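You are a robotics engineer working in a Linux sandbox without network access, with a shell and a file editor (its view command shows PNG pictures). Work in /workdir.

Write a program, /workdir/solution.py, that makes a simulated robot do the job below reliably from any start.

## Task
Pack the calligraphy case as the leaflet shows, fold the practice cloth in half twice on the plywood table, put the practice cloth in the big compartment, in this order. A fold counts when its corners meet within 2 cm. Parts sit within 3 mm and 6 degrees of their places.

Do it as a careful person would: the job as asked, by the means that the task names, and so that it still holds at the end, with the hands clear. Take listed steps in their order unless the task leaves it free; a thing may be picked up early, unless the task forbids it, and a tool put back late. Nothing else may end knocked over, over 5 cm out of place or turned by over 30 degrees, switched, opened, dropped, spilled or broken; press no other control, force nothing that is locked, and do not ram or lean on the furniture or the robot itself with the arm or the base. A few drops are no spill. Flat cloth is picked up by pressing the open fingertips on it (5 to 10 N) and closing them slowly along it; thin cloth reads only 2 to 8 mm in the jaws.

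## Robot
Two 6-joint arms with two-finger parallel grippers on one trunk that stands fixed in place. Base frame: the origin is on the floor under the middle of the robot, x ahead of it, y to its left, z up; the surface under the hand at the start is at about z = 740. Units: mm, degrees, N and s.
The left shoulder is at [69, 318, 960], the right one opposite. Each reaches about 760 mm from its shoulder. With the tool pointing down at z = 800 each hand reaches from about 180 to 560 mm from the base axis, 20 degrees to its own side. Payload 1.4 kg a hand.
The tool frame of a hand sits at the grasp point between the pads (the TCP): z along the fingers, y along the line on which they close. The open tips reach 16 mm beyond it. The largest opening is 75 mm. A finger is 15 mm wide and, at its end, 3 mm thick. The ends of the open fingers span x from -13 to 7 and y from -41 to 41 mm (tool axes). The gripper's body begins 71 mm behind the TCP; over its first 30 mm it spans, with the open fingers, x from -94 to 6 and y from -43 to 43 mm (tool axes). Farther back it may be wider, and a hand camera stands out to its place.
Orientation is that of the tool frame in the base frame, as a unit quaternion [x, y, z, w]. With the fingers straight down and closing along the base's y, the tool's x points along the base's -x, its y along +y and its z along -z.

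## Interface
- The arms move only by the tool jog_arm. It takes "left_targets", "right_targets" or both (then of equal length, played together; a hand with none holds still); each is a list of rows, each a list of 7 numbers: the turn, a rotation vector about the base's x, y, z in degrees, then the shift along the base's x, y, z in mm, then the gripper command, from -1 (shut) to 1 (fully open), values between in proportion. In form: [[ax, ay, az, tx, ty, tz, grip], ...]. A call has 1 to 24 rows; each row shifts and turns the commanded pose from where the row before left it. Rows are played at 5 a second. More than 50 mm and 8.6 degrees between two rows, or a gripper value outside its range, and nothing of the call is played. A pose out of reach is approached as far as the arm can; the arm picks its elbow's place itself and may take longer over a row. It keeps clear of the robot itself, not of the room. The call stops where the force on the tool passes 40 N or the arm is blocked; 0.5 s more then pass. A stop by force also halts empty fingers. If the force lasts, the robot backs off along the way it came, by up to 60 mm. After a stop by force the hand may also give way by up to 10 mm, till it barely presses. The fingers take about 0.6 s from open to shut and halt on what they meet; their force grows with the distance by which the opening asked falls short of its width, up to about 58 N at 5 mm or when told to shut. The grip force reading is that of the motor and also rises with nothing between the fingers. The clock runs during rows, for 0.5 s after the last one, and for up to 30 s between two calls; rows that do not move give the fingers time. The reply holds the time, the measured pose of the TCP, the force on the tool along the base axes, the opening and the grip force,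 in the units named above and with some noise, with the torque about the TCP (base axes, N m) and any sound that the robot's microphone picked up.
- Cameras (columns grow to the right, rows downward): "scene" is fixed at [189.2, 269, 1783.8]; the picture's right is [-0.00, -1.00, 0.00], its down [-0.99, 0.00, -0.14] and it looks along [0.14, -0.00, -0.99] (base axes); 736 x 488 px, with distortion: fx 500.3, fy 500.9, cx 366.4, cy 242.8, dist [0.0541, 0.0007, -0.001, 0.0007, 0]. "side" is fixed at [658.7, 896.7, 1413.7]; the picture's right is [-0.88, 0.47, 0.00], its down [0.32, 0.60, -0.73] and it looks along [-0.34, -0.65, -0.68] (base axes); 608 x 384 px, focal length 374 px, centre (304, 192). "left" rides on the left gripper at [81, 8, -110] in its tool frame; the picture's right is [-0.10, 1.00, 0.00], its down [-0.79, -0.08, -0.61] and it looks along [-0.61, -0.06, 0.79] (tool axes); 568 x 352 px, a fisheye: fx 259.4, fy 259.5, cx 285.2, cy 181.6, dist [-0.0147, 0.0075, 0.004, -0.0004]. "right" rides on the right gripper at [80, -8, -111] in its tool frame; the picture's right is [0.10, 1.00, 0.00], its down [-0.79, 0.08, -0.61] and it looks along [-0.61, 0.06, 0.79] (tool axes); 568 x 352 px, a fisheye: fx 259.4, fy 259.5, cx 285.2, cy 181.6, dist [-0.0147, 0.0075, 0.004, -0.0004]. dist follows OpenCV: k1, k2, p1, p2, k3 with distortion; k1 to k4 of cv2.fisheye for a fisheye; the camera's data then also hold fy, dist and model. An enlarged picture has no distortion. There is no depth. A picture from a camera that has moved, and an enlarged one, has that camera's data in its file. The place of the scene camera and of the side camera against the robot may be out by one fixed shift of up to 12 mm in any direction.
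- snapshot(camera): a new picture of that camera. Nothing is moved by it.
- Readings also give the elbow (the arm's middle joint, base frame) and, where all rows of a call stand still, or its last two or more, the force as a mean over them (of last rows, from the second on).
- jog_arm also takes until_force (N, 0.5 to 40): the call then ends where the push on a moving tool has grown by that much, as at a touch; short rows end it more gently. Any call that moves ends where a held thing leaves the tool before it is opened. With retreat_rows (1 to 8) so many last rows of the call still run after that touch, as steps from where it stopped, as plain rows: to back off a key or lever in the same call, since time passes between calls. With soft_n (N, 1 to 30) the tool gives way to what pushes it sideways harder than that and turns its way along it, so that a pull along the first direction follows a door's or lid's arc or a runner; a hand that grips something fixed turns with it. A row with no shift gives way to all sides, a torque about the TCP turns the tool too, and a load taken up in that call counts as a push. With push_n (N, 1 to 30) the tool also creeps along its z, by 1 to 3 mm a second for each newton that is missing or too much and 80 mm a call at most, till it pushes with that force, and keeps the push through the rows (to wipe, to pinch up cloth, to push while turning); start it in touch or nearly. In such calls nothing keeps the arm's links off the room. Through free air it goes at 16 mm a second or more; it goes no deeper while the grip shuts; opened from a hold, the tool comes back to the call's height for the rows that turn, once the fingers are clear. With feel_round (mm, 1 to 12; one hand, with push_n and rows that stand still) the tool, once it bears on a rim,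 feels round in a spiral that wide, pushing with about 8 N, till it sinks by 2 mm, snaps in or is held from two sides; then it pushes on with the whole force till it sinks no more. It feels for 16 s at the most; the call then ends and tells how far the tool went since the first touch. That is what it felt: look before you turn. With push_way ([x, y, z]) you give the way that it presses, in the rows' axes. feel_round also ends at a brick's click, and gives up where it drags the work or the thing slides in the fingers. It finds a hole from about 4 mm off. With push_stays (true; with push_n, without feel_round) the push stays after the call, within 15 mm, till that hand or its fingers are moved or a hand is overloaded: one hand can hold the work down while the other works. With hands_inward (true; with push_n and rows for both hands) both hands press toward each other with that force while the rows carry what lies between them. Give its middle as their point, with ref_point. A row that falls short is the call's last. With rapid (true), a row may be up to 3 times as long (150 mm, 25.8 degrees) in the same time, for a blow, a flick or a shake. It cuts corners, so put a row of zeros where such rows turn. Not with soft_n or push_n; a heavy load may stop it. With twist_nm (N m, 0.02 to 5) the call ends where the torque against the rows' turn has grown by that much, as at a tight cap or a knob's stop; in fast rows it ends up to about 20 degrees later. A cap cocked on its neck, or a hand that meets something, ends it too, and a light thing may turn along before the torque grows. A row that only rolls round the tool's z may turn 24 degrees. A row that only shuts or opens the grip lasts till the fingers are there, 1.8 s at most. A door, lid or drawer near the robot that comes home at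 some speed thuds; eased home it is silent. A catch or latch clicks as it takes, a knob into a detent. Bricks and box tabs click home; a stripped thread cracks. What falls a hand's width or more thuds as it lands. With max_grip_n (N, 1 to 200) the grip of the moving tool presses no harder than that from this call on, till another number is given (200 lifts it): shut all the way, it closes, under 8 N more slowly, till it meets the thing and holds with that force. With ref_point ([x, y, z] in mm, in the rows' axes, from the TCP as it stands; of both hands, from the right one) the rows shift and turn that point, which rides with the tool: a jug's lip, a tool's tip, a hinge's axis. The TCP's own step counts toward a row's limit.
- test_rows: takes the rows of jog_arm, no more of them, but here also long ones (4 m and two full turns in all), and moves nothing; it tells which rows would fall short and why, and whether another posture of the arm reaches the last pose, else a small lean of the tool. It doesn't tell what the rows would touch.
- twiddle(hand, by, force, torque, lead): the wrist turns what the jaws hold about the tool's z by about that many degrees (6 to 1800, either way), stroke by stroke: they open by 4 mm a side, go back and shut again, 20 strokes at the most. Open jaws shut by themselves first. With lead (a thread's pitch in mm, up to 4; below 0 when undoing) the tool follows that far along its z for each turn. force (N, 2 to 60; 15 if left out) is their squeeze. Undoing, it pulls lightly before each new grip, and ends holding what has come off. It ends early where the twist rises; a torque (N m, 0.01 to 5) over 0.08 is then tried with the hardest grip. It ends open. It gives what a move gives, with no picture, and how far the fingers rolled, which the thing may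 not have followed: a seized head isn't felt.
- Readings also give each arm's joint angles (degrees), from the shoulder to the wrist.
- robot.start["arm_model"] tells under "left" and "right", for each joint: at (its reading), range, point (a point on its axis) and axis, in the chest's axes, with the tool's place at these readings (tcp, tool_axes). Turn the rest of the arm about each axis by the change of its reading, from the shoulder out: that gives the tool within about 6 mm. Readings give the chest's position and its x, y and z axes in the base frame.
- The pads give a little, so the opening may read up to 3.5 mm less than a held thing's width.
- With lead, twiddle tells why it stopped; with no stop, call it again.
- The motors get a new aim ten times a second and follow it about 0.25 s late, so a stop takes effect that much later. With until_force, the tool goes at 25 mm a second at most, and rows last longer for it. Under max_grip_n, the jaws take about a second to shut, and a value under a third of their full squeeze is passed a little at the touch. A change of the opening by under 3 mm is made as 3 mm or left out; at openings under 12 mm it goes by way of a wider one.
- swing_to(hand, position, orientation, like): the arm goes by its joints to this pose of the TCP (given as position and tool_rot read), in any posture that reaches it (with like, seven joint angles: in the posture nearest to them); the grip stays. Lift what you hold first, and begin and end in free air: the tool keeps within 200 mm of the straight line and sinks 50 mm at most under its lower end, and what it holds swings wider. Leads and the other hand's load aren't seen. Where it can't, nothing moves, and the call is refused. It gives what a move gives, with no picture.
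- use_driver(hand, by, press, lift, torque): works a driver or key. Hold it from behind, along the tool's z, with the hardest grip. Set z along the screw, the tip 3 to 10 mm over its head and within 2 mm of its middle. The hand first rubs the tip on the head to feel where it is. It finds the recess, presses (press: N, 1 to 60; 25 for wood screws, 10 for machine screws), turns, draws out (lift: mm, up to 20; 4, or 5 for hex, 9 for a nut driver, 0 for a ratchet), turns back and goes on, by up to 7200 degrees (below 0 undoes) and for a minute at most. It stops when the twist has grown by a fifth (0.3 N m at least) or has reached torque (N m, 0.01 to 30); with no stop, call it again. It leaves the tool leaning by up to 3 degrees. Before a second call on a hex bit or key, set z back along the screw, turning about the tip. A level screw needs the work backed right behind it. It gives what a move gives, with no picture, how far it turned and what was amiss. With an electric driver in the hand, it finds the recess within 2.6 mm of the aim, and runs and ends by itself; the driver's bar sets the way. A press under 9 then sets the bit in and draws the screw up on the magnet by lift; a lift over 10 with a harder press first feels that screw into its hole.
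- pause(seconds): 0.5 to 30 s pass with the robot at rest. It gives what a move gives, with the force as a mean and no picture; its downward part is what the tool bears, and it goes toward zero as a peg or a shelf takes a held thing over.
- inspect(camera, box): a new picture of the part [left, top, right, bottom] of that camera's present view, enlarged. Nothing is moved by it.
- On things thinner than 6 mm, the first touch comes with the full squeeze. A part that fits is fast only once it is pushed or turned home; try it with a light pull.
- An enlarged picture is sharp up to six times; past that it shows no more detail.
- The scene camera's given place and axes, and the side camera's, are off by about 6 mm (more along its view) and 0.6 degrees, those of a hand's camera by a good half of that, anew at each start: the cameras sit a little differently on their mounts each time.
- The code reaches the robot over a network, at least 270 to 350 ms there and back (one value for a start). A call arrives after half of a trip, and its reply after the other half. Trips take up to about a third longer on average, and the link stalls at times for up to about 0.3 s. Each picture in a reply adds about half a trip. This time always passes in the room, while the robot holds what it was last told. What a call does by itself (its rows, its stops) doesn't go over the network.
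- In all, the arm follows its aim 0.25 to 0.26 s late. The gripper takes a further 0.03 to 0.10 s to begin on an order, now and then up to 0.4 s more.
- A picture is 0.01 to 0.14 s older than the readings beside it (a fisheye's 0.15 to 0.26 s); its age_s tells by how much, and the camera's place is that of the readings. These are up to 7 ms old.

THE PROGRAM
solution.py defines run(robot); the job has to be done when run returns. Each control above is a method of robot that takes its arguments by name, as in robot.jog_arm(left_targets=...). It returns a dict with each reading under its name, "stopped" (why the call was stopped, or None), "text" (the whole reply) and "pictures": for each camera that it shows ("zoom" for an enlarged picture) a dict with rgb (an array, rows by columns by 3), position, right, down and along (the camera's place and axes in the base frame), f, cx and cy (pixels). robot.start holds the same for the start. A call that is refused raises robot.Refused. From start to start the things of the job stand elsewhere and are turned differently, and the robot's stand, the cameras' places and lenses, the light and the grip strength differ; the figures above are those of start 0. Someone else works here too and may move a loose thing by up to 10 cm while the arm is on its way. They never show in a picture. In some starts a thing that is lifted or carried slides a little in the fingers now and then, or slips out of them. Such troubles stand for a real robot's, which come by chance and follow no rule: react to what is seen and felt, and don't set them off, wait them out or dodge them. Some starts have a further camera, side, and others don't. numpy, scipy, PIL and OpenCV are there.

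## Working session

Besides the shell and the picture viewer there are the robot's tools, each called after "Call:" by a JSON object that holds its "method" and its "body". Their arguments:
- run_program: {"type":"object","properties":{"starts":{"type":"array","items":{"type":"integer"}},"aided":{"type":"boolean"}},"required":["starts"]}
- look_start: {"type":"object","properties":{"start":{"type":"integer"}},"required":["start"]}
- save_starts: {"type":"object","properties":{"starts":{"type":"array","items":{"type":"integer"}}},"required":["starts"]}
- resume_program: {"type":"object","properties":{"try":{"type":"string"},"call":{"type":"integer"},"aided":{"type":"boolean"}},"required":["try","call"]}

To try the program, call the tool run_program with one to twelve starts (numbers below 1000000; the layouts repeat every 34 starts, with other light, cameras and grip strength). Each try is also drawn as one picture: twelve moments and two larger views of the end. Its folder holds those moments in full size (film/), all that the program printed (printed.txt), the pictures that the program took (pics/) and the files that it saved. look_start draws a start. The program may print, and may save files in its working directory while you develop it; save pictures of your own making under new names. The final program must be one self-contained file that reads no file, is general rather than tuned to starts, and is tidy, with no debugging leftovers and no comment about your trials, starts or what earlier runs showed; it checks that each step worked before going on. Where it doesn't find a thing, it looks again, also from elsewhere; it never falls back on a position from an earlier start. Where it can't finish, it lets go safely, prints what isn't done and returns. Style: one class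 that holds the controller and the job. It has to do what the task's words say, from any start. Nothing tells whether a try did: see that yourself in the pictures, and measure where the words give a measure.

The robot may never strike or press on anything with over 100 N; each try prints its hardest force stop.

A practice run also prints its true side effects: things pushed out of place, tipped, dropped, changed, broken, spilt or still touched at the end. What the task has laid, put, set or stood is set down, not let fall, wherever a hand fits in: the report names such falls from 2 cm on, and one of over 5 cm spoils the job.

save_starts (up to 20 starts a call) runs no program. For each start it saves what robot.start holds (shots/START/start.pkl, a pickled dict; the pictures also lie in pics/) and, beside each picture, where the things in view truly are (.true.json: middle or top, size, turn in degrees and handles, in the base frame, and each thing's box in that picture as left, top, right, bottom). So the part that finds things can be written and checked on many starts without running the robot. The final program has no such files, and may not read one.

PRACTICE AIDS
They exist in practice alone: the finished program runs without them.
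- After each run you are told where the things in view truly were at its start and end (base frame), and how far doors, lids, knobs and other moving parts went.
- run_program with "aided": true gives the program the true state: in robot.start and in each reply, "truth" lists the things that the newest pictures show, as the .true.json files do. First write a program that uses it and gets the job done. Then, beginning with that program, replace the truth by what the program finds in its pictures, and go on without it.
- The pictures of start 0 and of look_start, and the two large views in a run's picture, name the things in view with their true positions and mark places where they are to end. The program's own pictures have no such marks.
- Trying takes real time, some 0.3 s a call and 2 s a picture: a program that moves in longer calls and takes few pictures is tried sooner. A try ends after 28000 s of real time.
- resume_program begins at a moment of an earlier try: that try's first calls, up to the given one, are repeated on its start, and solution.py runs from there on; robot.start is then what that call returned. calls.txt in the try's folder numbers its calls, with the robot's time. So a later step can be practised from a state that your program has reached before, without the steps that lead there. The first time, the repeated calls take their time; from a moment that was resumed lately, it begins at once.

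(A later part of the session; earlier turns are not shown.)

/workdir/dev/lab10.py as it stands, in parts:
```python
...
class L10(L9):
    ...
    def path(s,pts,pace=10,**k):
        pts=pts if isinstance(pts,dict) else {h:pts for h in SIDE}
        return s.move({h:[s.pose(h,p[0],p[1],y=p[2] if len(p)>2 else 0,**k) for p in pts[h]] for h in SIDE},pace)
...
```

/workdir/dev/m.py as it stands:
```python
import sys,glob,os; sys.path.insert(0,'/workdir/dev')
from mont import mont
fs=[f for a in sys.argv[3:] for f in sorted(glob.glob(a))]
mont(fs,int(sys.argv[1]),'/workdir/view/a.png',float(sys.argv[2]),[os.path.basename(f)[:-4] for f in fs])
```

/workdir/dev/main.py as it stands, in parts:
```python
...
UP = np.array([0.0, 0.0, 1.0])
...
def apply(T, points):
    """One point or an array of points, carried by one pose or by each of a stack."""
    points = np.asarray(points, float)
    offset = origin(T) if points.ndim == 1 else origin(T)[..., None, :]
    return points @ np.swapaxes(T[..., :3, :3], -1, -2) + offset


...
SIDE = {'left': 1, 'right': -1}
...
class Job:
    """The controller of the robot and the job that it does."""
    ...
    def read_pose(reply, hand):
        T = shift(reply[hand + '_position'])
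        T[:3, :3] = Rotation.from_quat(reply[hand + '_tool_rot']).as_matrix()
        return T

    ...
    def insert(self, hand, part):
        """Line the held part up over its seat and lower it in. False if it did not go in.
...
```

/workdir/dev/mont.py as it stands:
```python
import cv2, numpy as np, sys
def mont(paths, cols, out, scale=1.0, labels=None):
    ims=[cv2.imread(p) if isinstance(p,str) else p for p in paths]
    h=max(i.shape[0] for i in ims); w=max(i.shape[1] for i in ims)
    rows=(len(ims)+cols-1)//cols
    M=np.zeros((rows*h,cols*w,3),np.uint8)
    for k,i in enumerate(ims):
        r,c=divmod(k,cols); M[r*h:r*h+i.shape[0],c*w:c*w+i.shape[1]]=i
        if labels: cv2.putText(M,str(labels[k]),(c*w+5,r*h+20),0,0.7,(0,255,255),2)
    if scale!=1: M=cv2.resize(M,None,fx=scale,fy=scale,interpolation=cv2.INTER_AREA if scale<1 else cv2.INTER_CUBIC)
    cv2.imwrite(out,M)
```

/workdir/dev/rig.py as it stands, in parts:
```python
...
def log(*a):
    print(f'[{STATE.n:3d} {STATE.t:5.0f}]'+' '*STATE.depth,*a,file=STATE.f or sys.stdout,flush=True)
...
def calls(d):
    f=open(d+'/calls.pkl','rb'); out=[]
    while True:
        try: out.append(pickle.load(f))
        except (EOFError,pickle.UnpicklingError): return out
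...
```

View /workdir/view/a.png

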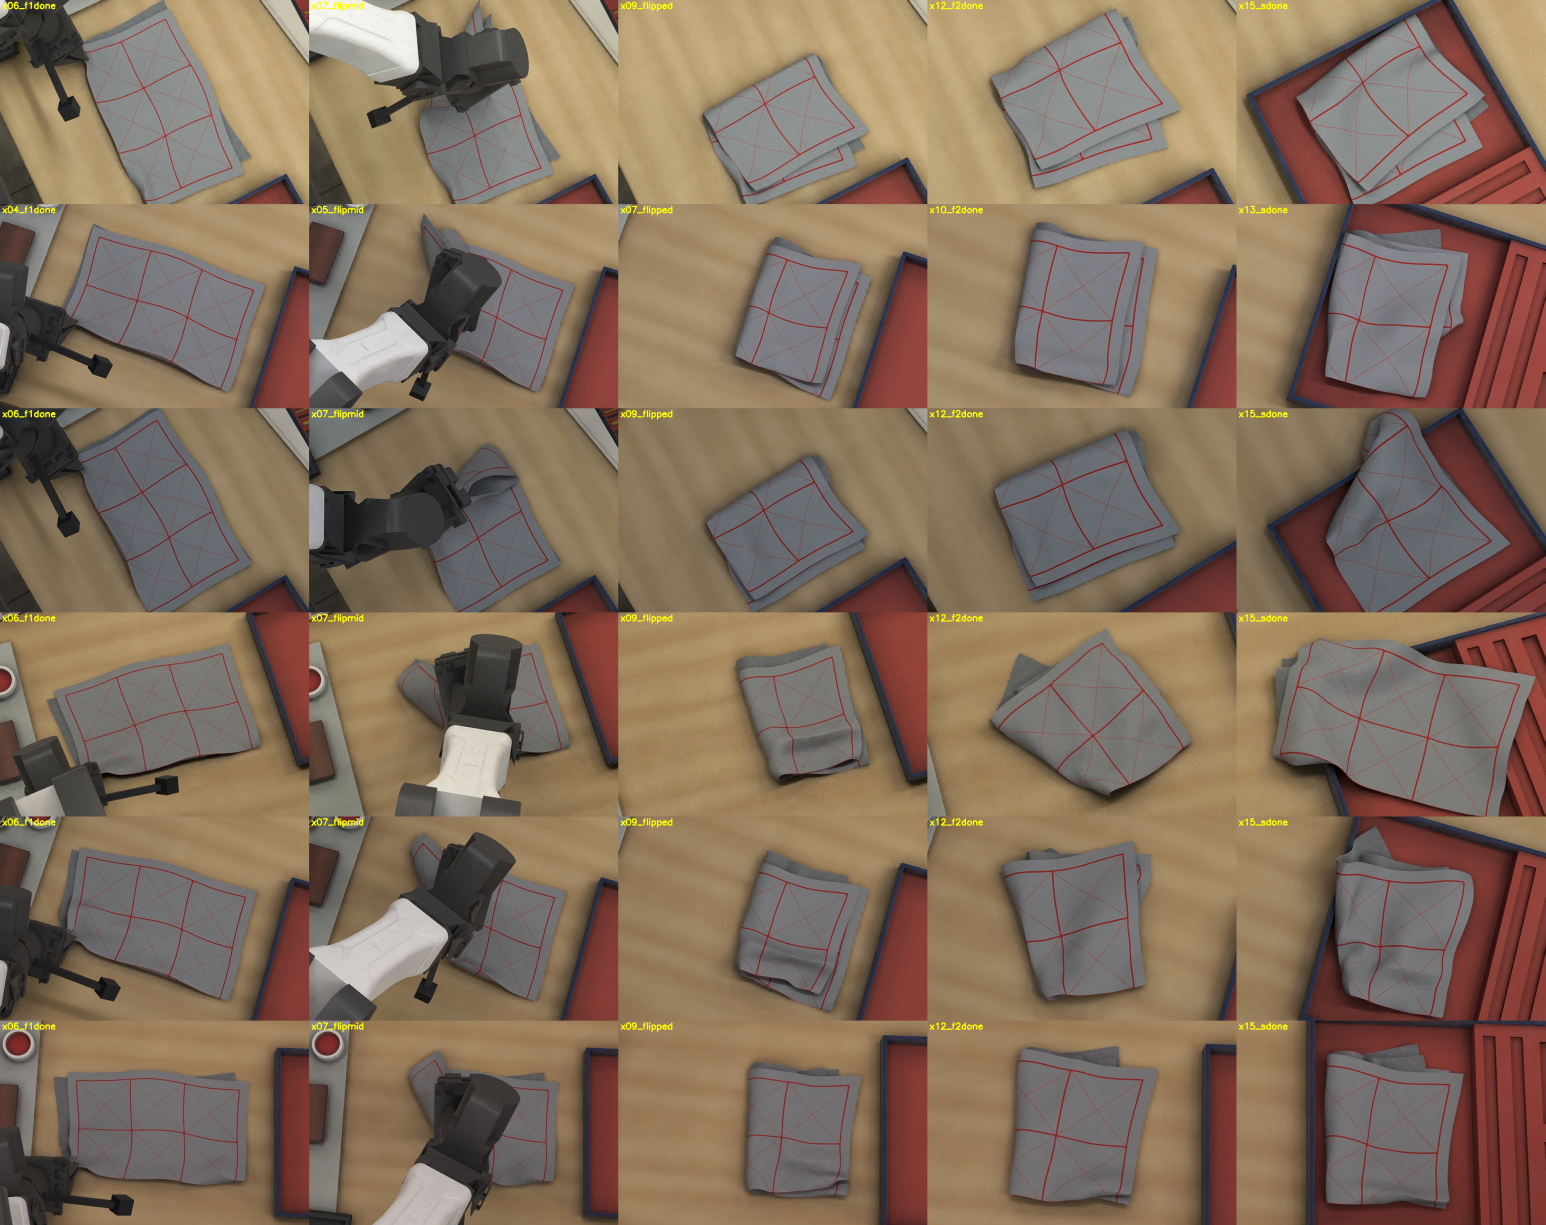

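```bash
cd /workdir; grep -n "def " dev/lab1[0-6].py | cut -c1-140
```

```text
dev/lab10.py:3:    def keyed(s,E,d,a,rolls): return [E@shift((-d*(a+56),0,a+22))@turn(Y,d*rolls[0]),E@shift((-d*a/2,0,a/2))@turn(Y,d*rolls[1
dev/lab10.py:4:    def hold(s,tag,F,E,d,span,a,gap,force,rolls=(0,0,0)):
dev/lab10.py:18:    def rise(s,tag,P,E,d,span,a):
dev/lab10.py:21:    def path(s,pts,pace=10,**k):
dev/lab10.py:24:    def trial(s,name,pts,end,**k):
dev/lab10.py:30:    def steep(s,X,y=0,z=20,D=10):
dev/lab10.py:33:    def fold_one(j):
dev/lab10.py:41:    def start2(j,rows,gap,force,inset,rolls):
dev/lab10.py:47:    def carry(s,tag,E,roll=32,gap=58,low=2,out=5,D=6):
dev/lab11.py:2:def profile(view,frame,xs,ys):
dev/lab11.py:5:def open_edge(view,frame):
dev/lab11.py:12:    def find_cloth(s,near,yaw=0):
dev/lab11.py:16:    def fold_one(j):
dev/lab11.py:24:    def start2(j,rows,gap,force,out,rolls,inner=18):
dev/lab12.py:2:def lined(F,span): return {h:np.array(F)@shift((0,SIDE[h]*span/2,0)) for h in SIDE}
dev/lab12.py:4:    def postures2(self,hand,end,spin,field,last):
dev/lab12.py:15:    def duet2(self,frames,before=None):
dev/lab12.py:29:    def run_plan(s,frames,pace):
dev/lab12.py:33:    def way(s,pts,pace=8):
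dev/lab12.py:36:    def lay2(s,name,pts):
dev/lab12.py:41:    def up2(s,roll): s.way([(s.a/2,s.a/2+10,roll)],16)
dev/lab12.py:42:    def start3(j,lean,inner,out=2,gap=50):
dev/lab12.py:68:    def find_cloth(s,near,yaw=0):
dev/lab12.py:73:    def free2(s,near):
dev/lab12.py:76:def drag(a,r,more=30): return [(-30,a+8,r),(0,a-20,r),(a/2,a/2,r),(a-15,28,r),(a-15+more,22,r)]
dev/lab12.py:77:def even(a,r,D=12,end=None): return [(-60,a+12,r),(-40,a-D,r),(20,a-D,r),(D+35,a-D-25,r),(a/2+10,a/2,r),(a-8,20,r if end is 
dev/lab13.py:2:def low(a,r,z,top=0): return [(-30,a+8+top,r),(0,a-20+top,r),(a/2,a/2,r),(a-22,24,r),(a-5,z+3,r),(a+20,z,r)]
dev/lab13.py:4:    def start3(j,inner,out=2,gap=50,x=400):
dev/lab13.py:22:    def lay2(s,name,pts):
dev/lab13.py:27:    def free2(s,near):
dev/lab13.py:30:    def carry2(s,tag,E,roll=32,gap=58,low=2,out=5,span=124):
dev/lab14.py:3:    def first(j,rows=0,gap=50,force=10,th=-80):
dev/lab14.py:19:    def pressed(s,h,force,way,n):
dev/lab14.py:21:    def stroke(s,back,span,lengths,force):
dev/lab14.py:35:    def loose(s):
dev/lab14.py:37:    def net(s):
dev/lab15.py:2:def frames_for(end,pts,roll,side=-1):
dev/lab15.py:15:    def first(j,span,yaw=-72):
dev/lab15.py:28:    def again(j,name,roll=30,pace=8,film=False):
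dev/lab15.py:43:    def shot(s,tag,centre=None,width=480,cam='scene'):
dev/lab16.py:2:def flat(T,more=0): return shift(origin(T)*(1,1,0)+741*UP)@turn(Z,heading(T[:3,0])+more)
dev/lab16.py:4:    def rub(j,gap):
dev/lab16.py:9:    def first(j,span):
dev/lab16.py:14:    def second(j,sweep):
dev/lab16.py:19:    def stow(j):
```

```bash
cd /workdir; sed -n 47,70p dev/lab10.py; echo; cat dev/lab9.py | head -40; ls runs/039_start173; python dev/m.py 4 0.68 runs/039_start173/x0[0-5]*.png runs/039_start37/x0[0-3]*.png runs/039_start139/x0[2-5]*.png
```

```text
    def carry(s,tag,E,roll=32,gap=58,low=2,out=5,D=6):
        c=s.find_cloth(apply(s.E2,(55,0,0)),0); S=c.frame@shift((-c.size[0]/2,0,0)); span=np.clip(c.size[1]-42,118,140); a=c.size[0]-18; B=s.c('before')
        F=S@shift((-out,0,low))@turn(Y,-roll)@shift((gap/2,0,0)); F0=shift(flatz(origin(F)))@shift(-origin(S))@S; R=turn(Y,-roll)
        fr=[F,lift(25)@F,lift(a/2+10)@F0@R,*(swept(lift(a+50)@F0,E@shift((a+40,0,a+45)))@R),*s.keyed(E,-1,a,(roll,roll,25))]
        plan=s.duet(np.array(fr),span)
        if not np.isfinite(plan.cost): log('##',tag,'no plan'); return
        P={k:np.array(p) for k,p in plan.paths.items()}; poses={k:P[k][0] for k in P}
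        for k,T in s.apart(poses,90).items(): s.travel(k,T,gap); s.look(k)
        s.move({k:[lift(15)@T@lift(-40),T@lift(-25),T@lift(-8)] for k,T in poses.items()},10,learn=True); s.move(poses,4)
        for k in P: s.shot(tag+'open_'+k,cam=k)
        opening(s,0,8); s.move({k:[lift(2)@s.tool(k),P[k][1]] for k in P},8); log('##',tag,'gaps',[s.arms[k].gap for k in SIDE],'size',c.size.round(),'a',round(a))
        s.rise(tag,P,E,-1,span,a); s.even(D=D,E=30); s.done(apply(E,(55,0,0)),0)

from lab8 import *
def c_(a): return str(np.round(a).astype(int).tolist()).replace(' ','')
class L9(L8):
    def hold(s,tag,F,E,d,span,a,gap,force):
        """pinch at F, hang over the start of the lay that ends at E"""
        fr=[lift(a/2)@F,*swept(lift(a+36)@F,E@shift((-d*(a+40),0,a+22))),E@shift((-d*a/2,0,a/2)),E@lift(20)]
        plan=s.duet(np.array([F,lift(25)@F,*fr]),span)
        if not np.isfinite(plan.cost): raise RuntimeError('no plan '+tag)
        P={h:np.array(p) for h,p in plan.paths.items()}; poses={h:P[h][0] for h in P}
        for attempt in range(4):
            for h,T in s.apart(poses,80).items(): s.travel(h,T,gap); s.look(h)
            s.move({h:[s.raised(h,T,35),lift(18)@T,lift(8)@T] for h,T in poses.items()},10,learn=True); s.move(poses,4)
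            s.rub3(poses,0,force,0); C=s.c(tag+' shut'); t=s.tips()
            for h in P: s.shot(tag+'shut_'+h,cam=h)
            s.move({h:[lift(2)@s.tool(h),lift(12)@poses[h]] for h in P},8); G=[s.arms[h].gap for h in SIDE]
            log('##',tag,'pinch',(gap,force),'gaps L,R',G,'ab',c_(np.abs(apply(inverse(F),C)[:,0]-apply(inverse(F),t)[[1,0,0,1] if tag=='f1' else [1]*4,0])))
            if min(G)>.5 and G[0]<6.5: break
            s.move({h:lift(2)@poses[h] for h in P},6); s.rub3(SIDE,gap,6,0); s.free(gap)
        s.move({h:P[h][1:-2] for h in P},18); s.robot.pause(seconds=1); G=s.c(tag+' hang'); t=s.tips(); s.keys={h:P[h][-3:] for h in P}; s.E,s.d,s.a,s.tag,s.spn=E,d,a,tag,span
        log('##',tag,'hang',c_(t[[1,0,0,1] if tag=='f1' else [1]*4,2]-G[:,2]),s.diff(G),'lean',{h[0]:[c_([90-angle_between(T[:3,2],E[:3,k]) for k in(0,1)]) for T in P[h][-3:]] for h in P})
    def diff(s,C):
        Q=apply(inverse(s.E),C)[:,:2]*(-s.d,1); return c_([Q[0]-Q[3],Q[1]-Q[2]] if s.tag=='f1' else Q[[0,2,1]]-Q[3])
    def pose(s,h,x,z,roll=0,wide=0,y=0):
        """x: way along the lay from the nominal edge"""
        K=s.keys[h]; zs=[20,s.a/2,s.a+22]; r=untwist(inverse(K[1])@K[::-1])[:,:3]; R=K[1]@twist(np.r_[[np.interp(z,zs,r[:,k]) for k in range(3)],0,0,0])
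        R=s.E@turn(Y,s.d*roll)@inverse(s.E)@R; R=shift(-origin(R))@R
        return shift(apply(s.E,(s.d*(x-s.a),SIDE[h]*(s.spn+wide)/2+y,z)))@lift(5.6*abs(R[2,0]))@R@lift(-16)
    def path(s,pts,pace=10,**k):
        pts=pts if isinstance(pts,dict) else {h:pts for h in SIDE}
        return s.move({h:[s.pose(h,x,z,**k) for x,z in pts[h]] for h in SIDE},pace)
    def trial(s,name,pts,end,**k):
        try:
            first=(pts['left'] if isinstance(pts,dict) else pts)[0]
            s.path([(first[0],s.a+22)],16,**k); s.robot.pause(seconds=1); H=s.diff(s.c('h'))
            s.path(pts,8,**k); A=s.diff(s.c('a'))
            for h in SIDE: s.shot(s.tag+'early_'+h,cam=h)
            s.path(end,10,**k); C=s.c('b'); log('##',name,'hang',H,'early',A,'end',s.diff(C),'edge',c_(apply(inverse(s.E),C)[:,0]*s.d+s.a))
            return C
        except RuntimeError as e: log('##',name,e)
    def up(s): s.path([(s.a/2,s.a/2+10),(0,s.a+22)],16)
calls.pkl
calls.txt
film
film.png
log.txt
pics
printed.txt
solution.py
x00_f1aim.png
x01_f1aim.png
x02_f1aim.png
x03_f1aim.png
x04_f1row.png
x05_f1row.png
x06_f1done.png
x07_flipmid.png
x08_flipend.png
x09_flipped.png
x10_f2scoop_left.png
x11_f2scoop_right.png
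x12_f2done.png
x13_sscoop_left.png
x14_sscoop_right.png
x15_sdone.png
```

View /workdir/view/a.png

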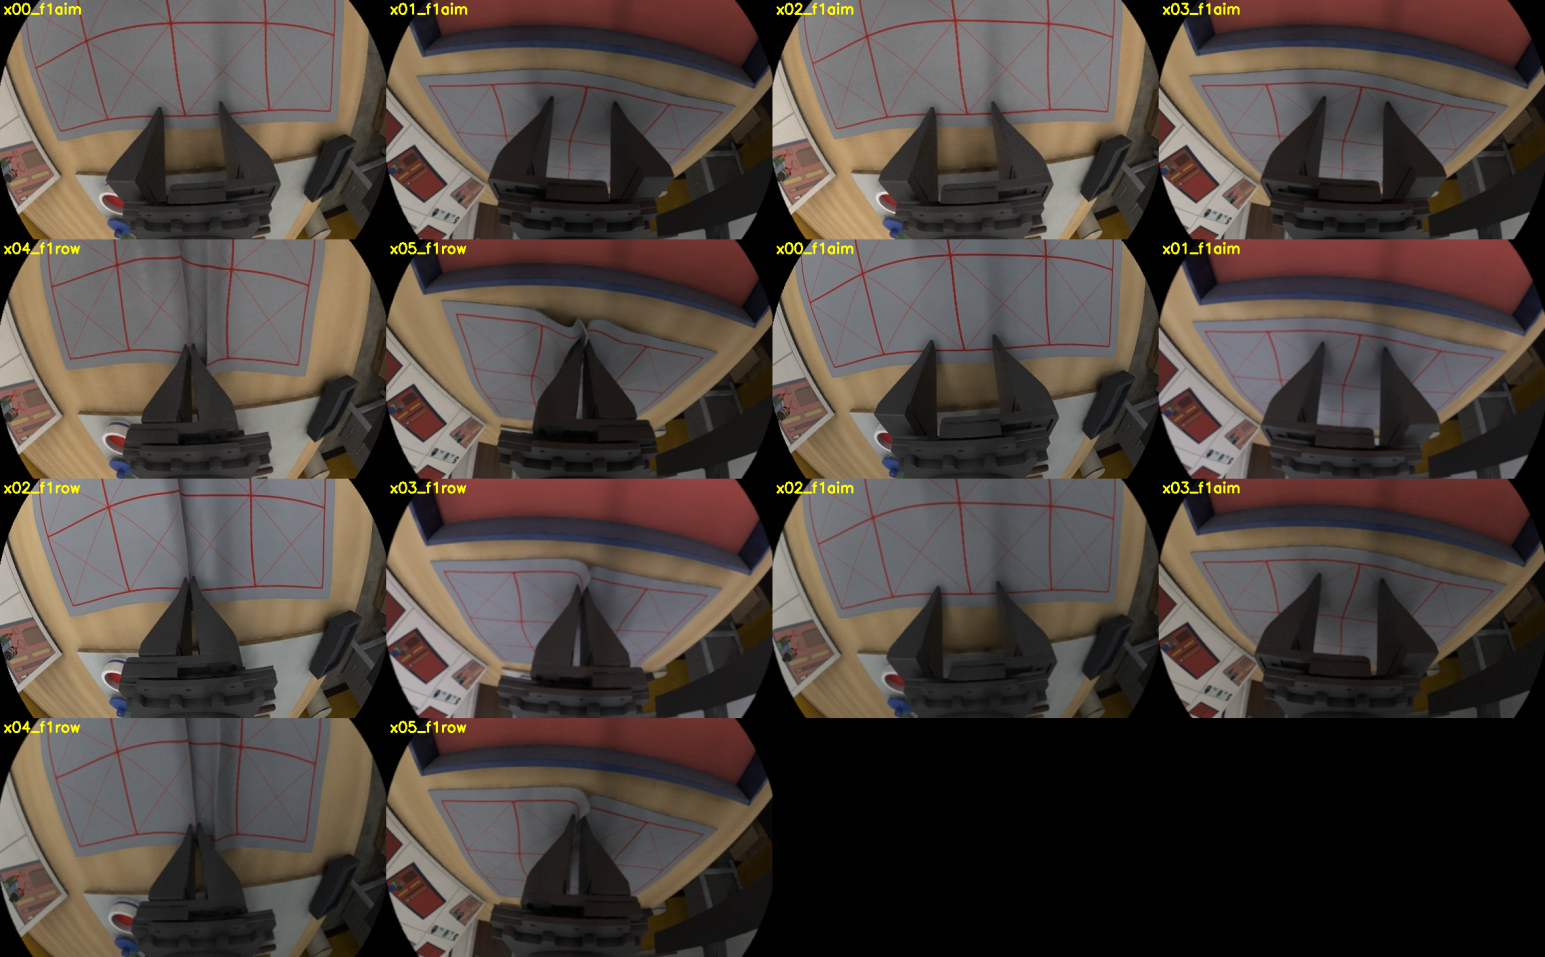

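```bash
cd /workdir; sed -n 1,40p dev/trace_.py | cut -c1-220; cat dev/t79.py | head -30 | cut -c1-200
```

```text
"""dev only: logging of the part handling"""
from rig import *
import rig
def tru(name):
    t=STATE.truth if isinstance(STATE.truth,list) else STATE.truth.get('things',[]) if STATE.truth else []
    key={'beige brush':'beige writing brush','brown brush':'brown writing brush','paperweight':'brass paperweight','paste pot':'seal paste pot','ink stone':'ink stone','pot cover':'paste pot cover','stone cover':'ink sto
    return [(x['centre'],x['yaw'],x['tilt']) for x in t if x['name']==key]
def pose(T): return 'None' if T is None else f'{origin(T).round(1)} yaw {heading(T[:3,0]):.1f} lean {angle_between(T[:3,2],UP):.1f}'
def save(view,bodies,tag,others=(),scale=2):
    os.makedirs('ov',exist_ok=True); cv2.imwrite(f'ov/{STATE.n:04d}_{tag}.jpg',draw(view,[b for b in bodies if b.pose is not None],scale,others),[cv2.IMWRITE_JPEG_QUALITY,88])
def rec(r,part,view,spot,reach,field,others,expected=None):
    log('recognise',part.name,f'merit {r.merit:.2f}',[(round(float(f.edges),2),round(float(f.colour),2)) for f in r.fits[:5]],pose(r.pose),'moved',None if expected is None else (origin(r.pose)-origin(expected)).round(1),
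    if expected is not None: save(view,[part],'rec',others)
after(M,'recognise',rec)
def planned(r,s,part): 
    T=part.pose@r.entry.pose; log('PLAN',part.name,r.hand,'grasp',origin(r.grasp.pose).round(1),'cost',r.grasp.cost,'' if r.entry is r.grasp else 'ASKEW %s'%untwist(inverse(r.grasp.pose)@r.entry.pose).round(),'tool',orig
after(Job,'plan',planned)
after(Job,'destination',lambda r,s,part,plan:log('dest',pose(inverse(s.case.pose)@r[0]),r[1]))
after(Job,'pick',lambda r,s,part,plan:log('PICK',part.name,r,'gap',s.arms[plan.hand].gap))
def pre_hold(s,hand,view,resting=False): return s.arms[hand].hold,time.process_time()
def held(r,p,s,hand,view,resting=False):
    arm=s.arms[hand]; part=arm.held; d=untwist(arm.hold@inverse(p[0])); d[3:]=origin(arm.hold)-origin(p[0])
    txt=''
    if hand=='right' and not resting:
        f=s.misfit(part,part.pose); txt=f'beside {f.beside:.2f} above {f.above:.1f} off {untwist(inverse(f.seat)@part.pose)}'
    log('hold',hand,r,LAST.fit.count,LAST.fit.share,'change',d,txt,'cpu',round(time.process_time()-p[1],2),'true',tru(part.name),'est',pose(part.pose)); save(view,[part,s.case,s.board],'hold',s.bodies(part))
after(Job,'measure_hold',held,pre_hold)
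after(Job,'insert',lambda r,s,hand,part:log('INSERT',part.name,r))
def packed(r,s,part):
    f=s.misfit(part,part.pose); log('PACKED',part.name,f'beside {f.beside:.2f} above {f.above:.2f}')
after(Job,'pack',packed)
after(Job,'set_gap',lambda r,s,hand,gap,*a,**k:log('gap',hand,gap,'->',s.arms[hand].gap))
after(Job,'survey',lambda r,s:log('SURVEY',[(p.name,None if p.pose is None else origin(p.pose).round().tolist()) for p in s.parts if not p.packed]))
def guarded(robot,fn):
    robot=Recorder(robot); job=STATE.job=Job(robot)
    try: fn(job)
    except Exception as e:
        log(traceback.format_exc()); print('FAILED',repr(e)[:200],'at call',STATE.n)
after(Job,'aim',lambda r,s,hand,part,seat:log('aim mm',(r[0]*r[1])[[1,3,4,5]]))
def checkpoint(job,tag):
from lab16 import *
import sys,lab16,cl
d=sys.argv[1]; os.chdir(d); cv2.imwrite=lambda *a:None; lab16.checkpoint=lambda *a:None; lab16.log=lambda *a:None; STATE.f=open('/dev/null','w')
class R(L16):
    def rub(j,gap):
        def roll(): return [round(float(np.degrees(j.tool(h)[2,1])),2) for h in SIDE]
        def z(): return [round(float(j.tip_frame(h,np.eye(4))[2,3]-740),1) for h in SIDE]
        a=roll(); z0=z(); sd=[round(float(np.sqrt(j.tool_doubt(h)[1][0,0]+j.tool_doubt(h)[1][2,2]*.2)),2) for h in SIDE]; T={h:j.tool(h) for h in SIDE}; L16.rub(j,gap)
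        print(d[-3:],j.tag,'roll',a,'->',roll(),'sd',sd,'z',z0,z(),'slid',[round(float(apply(inverse(T[h])@j.tool(h),16*UP)[1]),1) for h in SIDE],j.gaps())
j=R(Replay('.')); STATE.job=j; n=start_number()//34%8
try: j.setup(); j.first((220,238)[n%2]); j.second((90,40)[n//2%2])
except (Done,RuntimeError) as e: print('done',e)
```

```bash
cd /workdir; cat dev/rig.py | cut -c1-200 | head -70; cat > dev/t82.py <<'E'
import sys,pickle,numpy as np
sys.path.insert(0,'/workdir/dev')
def load(d):
    out=[]
    with open(d+'/calls.pkl','rb') as f:
        while True:
            try: out.append(pickle.load(f))
            except EOFError: break
    return out
if __name__=='__main__':
    c=load(sys.argv[1]); print(len(c),type(c[1]),[type(x) for x in c[1]])
E
python dev/t82.py runs/039_start173
```

```text
"""dev only: recording proxy, replay, tracing, drawing"""
import os
os.environ['OMP_NUM_THREADS']=os.environ['OPENBLAS_NUM_THREADS']='1'
import sys,pickle,time,copy,functools,traceback,numpy as np,cv2
sys.path.insert(0,'/workdir/dev')
import main as M
from main import *
np.set_printoptions(precision=2,suppress=True,linewidth=220)
def pack(r):
    r=dict(r); r['pictures']={k:{**p,'rgb':cv2.imencode('.png',p['rgb'],[cv2.IMWRITE_PNG_COMPRESSION,1])[1]} for k,p in (r.get('pictures') or {}).items()}; return r
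def unpack(r):
    r=dict(r); r['pictures']={k:{**p,'rgb':cv2.imdecode(p['rgb'],1)} for k,p in (r.get('pictures') or {}).items()}; return r
STATE=Record(f=None,n=0,t=0,truth={},depth=0,job=None)
def log(*a):
    print(f'[{STATE.n:3d} {STATE.t:5.0f}]'+' '*STATE.depth,*a,file=STATE.f or sys.stdout,flush=True)
def seen(r):
    STATE.t=r.get('time_s',STATE.t)
    if r.get('truth'): STATE.truth=r['truth']
class Recorder:
    def __init__(s,robot):
        s.robot=robot; s.start=robot.start; s.Refused=robot.Refused; s.f=open('calls.pkl','wb'); pickle.dump(('start',{},pack(s.start)),s.f); STATE.f=open('log.txt','w'); seen(s.start)
    def __getattr__(s,name):
        def call(**kw):
            try: r=getattr(s.robot,name)(**kw)
            except s.Refused as e:
                log('REFUSED',name,e); pickle.dump((name,kw,str(e)),s.f); s.f.flush(); raise
            STATE.n+=1; seen(r); pickle.dump((name,kw,pack(r)),s.f); s.f.flush()
            if r.get('stopped') or 'out of reach' in r.get('text',''): log('STOP',name,r['text'][:300].replace('\n',' | '))
            return r
        return call
def calls(d):
    f=open(d+'/calls.pkl','rb'); out=[]
    while True:
        try: out.append(pickle.load(f))
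        except (EOFError,pickle.UnpicklingError): return out
class Done(BaseException): pass
class Replay:
    class Refused(Exception): pass
    def __init__(s,d,until=None): s.c=calls(d); s.start=unpack(s.c[0][2]); s.k=0; s.until=until; STATE.n=0; seen(s.start)
    def __getattr__(s,name):
        def call(**kw):
            s.k+=1
            if s.k>=len(s.c) or s.c[s.k][0]!=name or (s.until and STATE.n>=s.until): raise Done(s.k,name)
            r=s.c[s.k][2]
            if isinstance(r,str): raise s.Refused(r)
            STATE.n+=1; seen(r); return unpack(r)
        return call
def after(owner,name,fn,before=None):
    old=getattr(owner,name); static=isinstance(getattr(owner,'__dict__',{}).get(name),staticmethod)
    @functools.wraps(old)
    def new(*a,**k):
        pre=before(*a,**k) if before else None
        r=old(*a,**k)
        try: fn(r,*a,**k) if not before else fn(r,pre,*a,**k)
        except Exception: log('trace error',traceback.format_exc())
        return r
    setattr(owner,name,staticmethod(new) if static else new)
def draw(view,bodies,scale=1,others=(),colour=(0,255,0)):
    im=cv2.resize(view.picture['rgb'][:,:,::-1],None,fx=scale,fy=scale,interpolation=cv2.INTER_CUBIC)
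    for b in bodies:
        for u in outline(view,b,3/scale,[*bodies,*others]).uv: cv2.circle(im,tuple(int(round(x*16)) for x in (u+.5)*scale-.5),8,colour,-1,cv2.LINE_AA,4)
    return im
LAST=Record(fit=None,n=0)
def keep(r,*a,**k): LAST.fit=r; LAST.n+=1
after(M,'align',keep)
def pre(s,hand,view,*a,**k): LAST.n=0; return view.carrier.pose,time.process_time(),np.sqrt(np.diag(s.tool_doubt(hand)[1]))
after(Job,'localise',lambda r,p,s,hand,view,*a,**k:log('localise',hand,r,'tries',LAST.n,LAST.fit.count,LAST.fit.share,'corr',untwist(inverse(p[0])@view.carrier.pose),'sd',p[2],'cpu',round(time.process
after(Job,'find_mount',lambda r,s,hand,*a:log('mount',hand,r,origin(s.arms[hand].mount),untwist(inverse(s.arms[hand].given_mount)@s.arms[hand].mount)))
after(Job,'find_furniture',lambda r,s:log('case',untwist(s.case.pose),'board',untwist(s.board.pose),LAST.fit.share,'cam',untwist(inverse(camera_pose(s.robot.start['pictures']['scene']))@s.overhead.pos
def moved(r,s,paths,*a,**k):
153 <class 'tuple'> [<class 'str'>, <class 'dict'>, <class 'dict'>]
```

```bash
cd /workdir; cat > dev/t82.py <<'E'
from rig import *
import glob
for d in sorted(glob.glob('/workdir/runs/03[89]_start*')):
    c=calls(d)
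    k=[i for i,x in enumerate(c) if x[0]=='jog_arm' and 'left_targets' in x[1] and 'right_targets' in x[1] and x[1]['left_targets'][-1][6]==-1][0]
    def tips(r): return np.array([apply(Job.read_pose(r,h),16*UP) for h in SIDE])
    prev=c[k-1][2]; i=k-1
    while 'left_position' not in c[i][2]: i-=1
    prev=c[i][2]; s=''
    while c[k][0]=='jog_arm':
        r=c[k][2]; s+=f" | n{len(c[k][1]['left_targets'])} t{r['time_s']-prev['time_s']:.1f} {'STOP' if r['stopped'] else ''} g{r['left_finger_gap']},{r['right_finger_gap']} dx{(tips(r)-tips(prev))[:,0].round(1)} F{r['left_contact_force'][2]:.0f},{r['right_contact_force'][2]:.0f}"; prev=r; k+=1
    row=[l for l in open(d+'/log.txt') if '  row' in l][0]
    print(d[-9:],' '.join([w for w in row.split() if 'g' in w and w[0]=='x']),s)
E
python dev/t82.py
```

```text
_start111 x-1.5g23(0.29) x1.5g23(0.21)  | n13 t11.3 STOP g5.4,6.1 dx[-0.5  1.3] F2,2 | n6 t2.4  g2.4,2.4 dx[-0.6  0.1] F14,12
_start146 x-1.0g23(0.37) x2.0g23(0.26)  | n13 t12.3  g2.2,1.9 dx[-1.  -2.6] F13,12
_start186 x-1.5g24(0.32) x2.5g24(0.18)  | n13 t11.9  g2.5,2.2 dx[-1.5 -1.9] F13,14
38_start2 x-1.0g24(0.29) x0.5g23(0.19)  | n13 t11.0  g4.0,4.8 dx[-5.8 -3. ] F14,12
_start233 x-0.5g24(0.34) x-10.5g32(0.11)  | n13 t11.8  g2.2,5.1 dx[ 0.1 -3.3] F14,12
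_start243 x-1.0g23(0.25) x1.5g22(0.21)  | n13 t7.6  g2.3,2.3 dx[-2.4  0.4] F14,11
8_start40 x-1.0g23(0.29) x1.0g22(0.26)  | n13 t8.1  g2.2,2.2 dx[ 1.1 -3. ] F15,13
8_start75 x-1.5g24(0.27) x-1.0g23(0.21)  | n13 t11.0  g2.2,4.9 dx[-0.1 -2.4] F14,12
_start105 x-11.0g33(0.21) x2.5g25(0.14)  | n13 t10.1  g2.4,6.6 dx[-2.6 -0.2] F13,13
_start139 x-9.5g32(0.23) x0.0g24(0.15)  | n13 t10.2  g4.2,5.7 dx[-1.2 -1.9] F14,13
_start173 x-11.5g35(0.26) x-6.0g34(0.14)  | n13 t5.7 STOP g15.3,15.0 dx[ 0.8 -0.5] F3,2 | n7 t2.4 STOP g5.1,4.5 dx[-1.1 -0. ] F2,3 | n5 t2.0  g2.4,2.1 dx[-1.5 -1.2] F14,13
39_start3 x-1.0g24(0.29) x-7.5g32(0.18)  | n13 t6.1 STOP g6.0,4.9 dx[ 0.4 -0.6] F3,2 | n6 t2.5  g2.2,2.2 dx[-1.2 -0. ] F14,13
9_start37 x-2.0g24(0.36) x2.0g23(0.18)  | n13 t8.0  g2.2,2.1 dx[ 0.3 -1.3] F14,13
9_start71 x-1.5g23(0.32) x1.5g22(0.20)  | n13 t8.5 STOP g5.2,6.1 dx[2.1 1.4] F2,2 | n6 t2.7  g2.3,2.0 dx[-1.1 -0.6] F14,14
```

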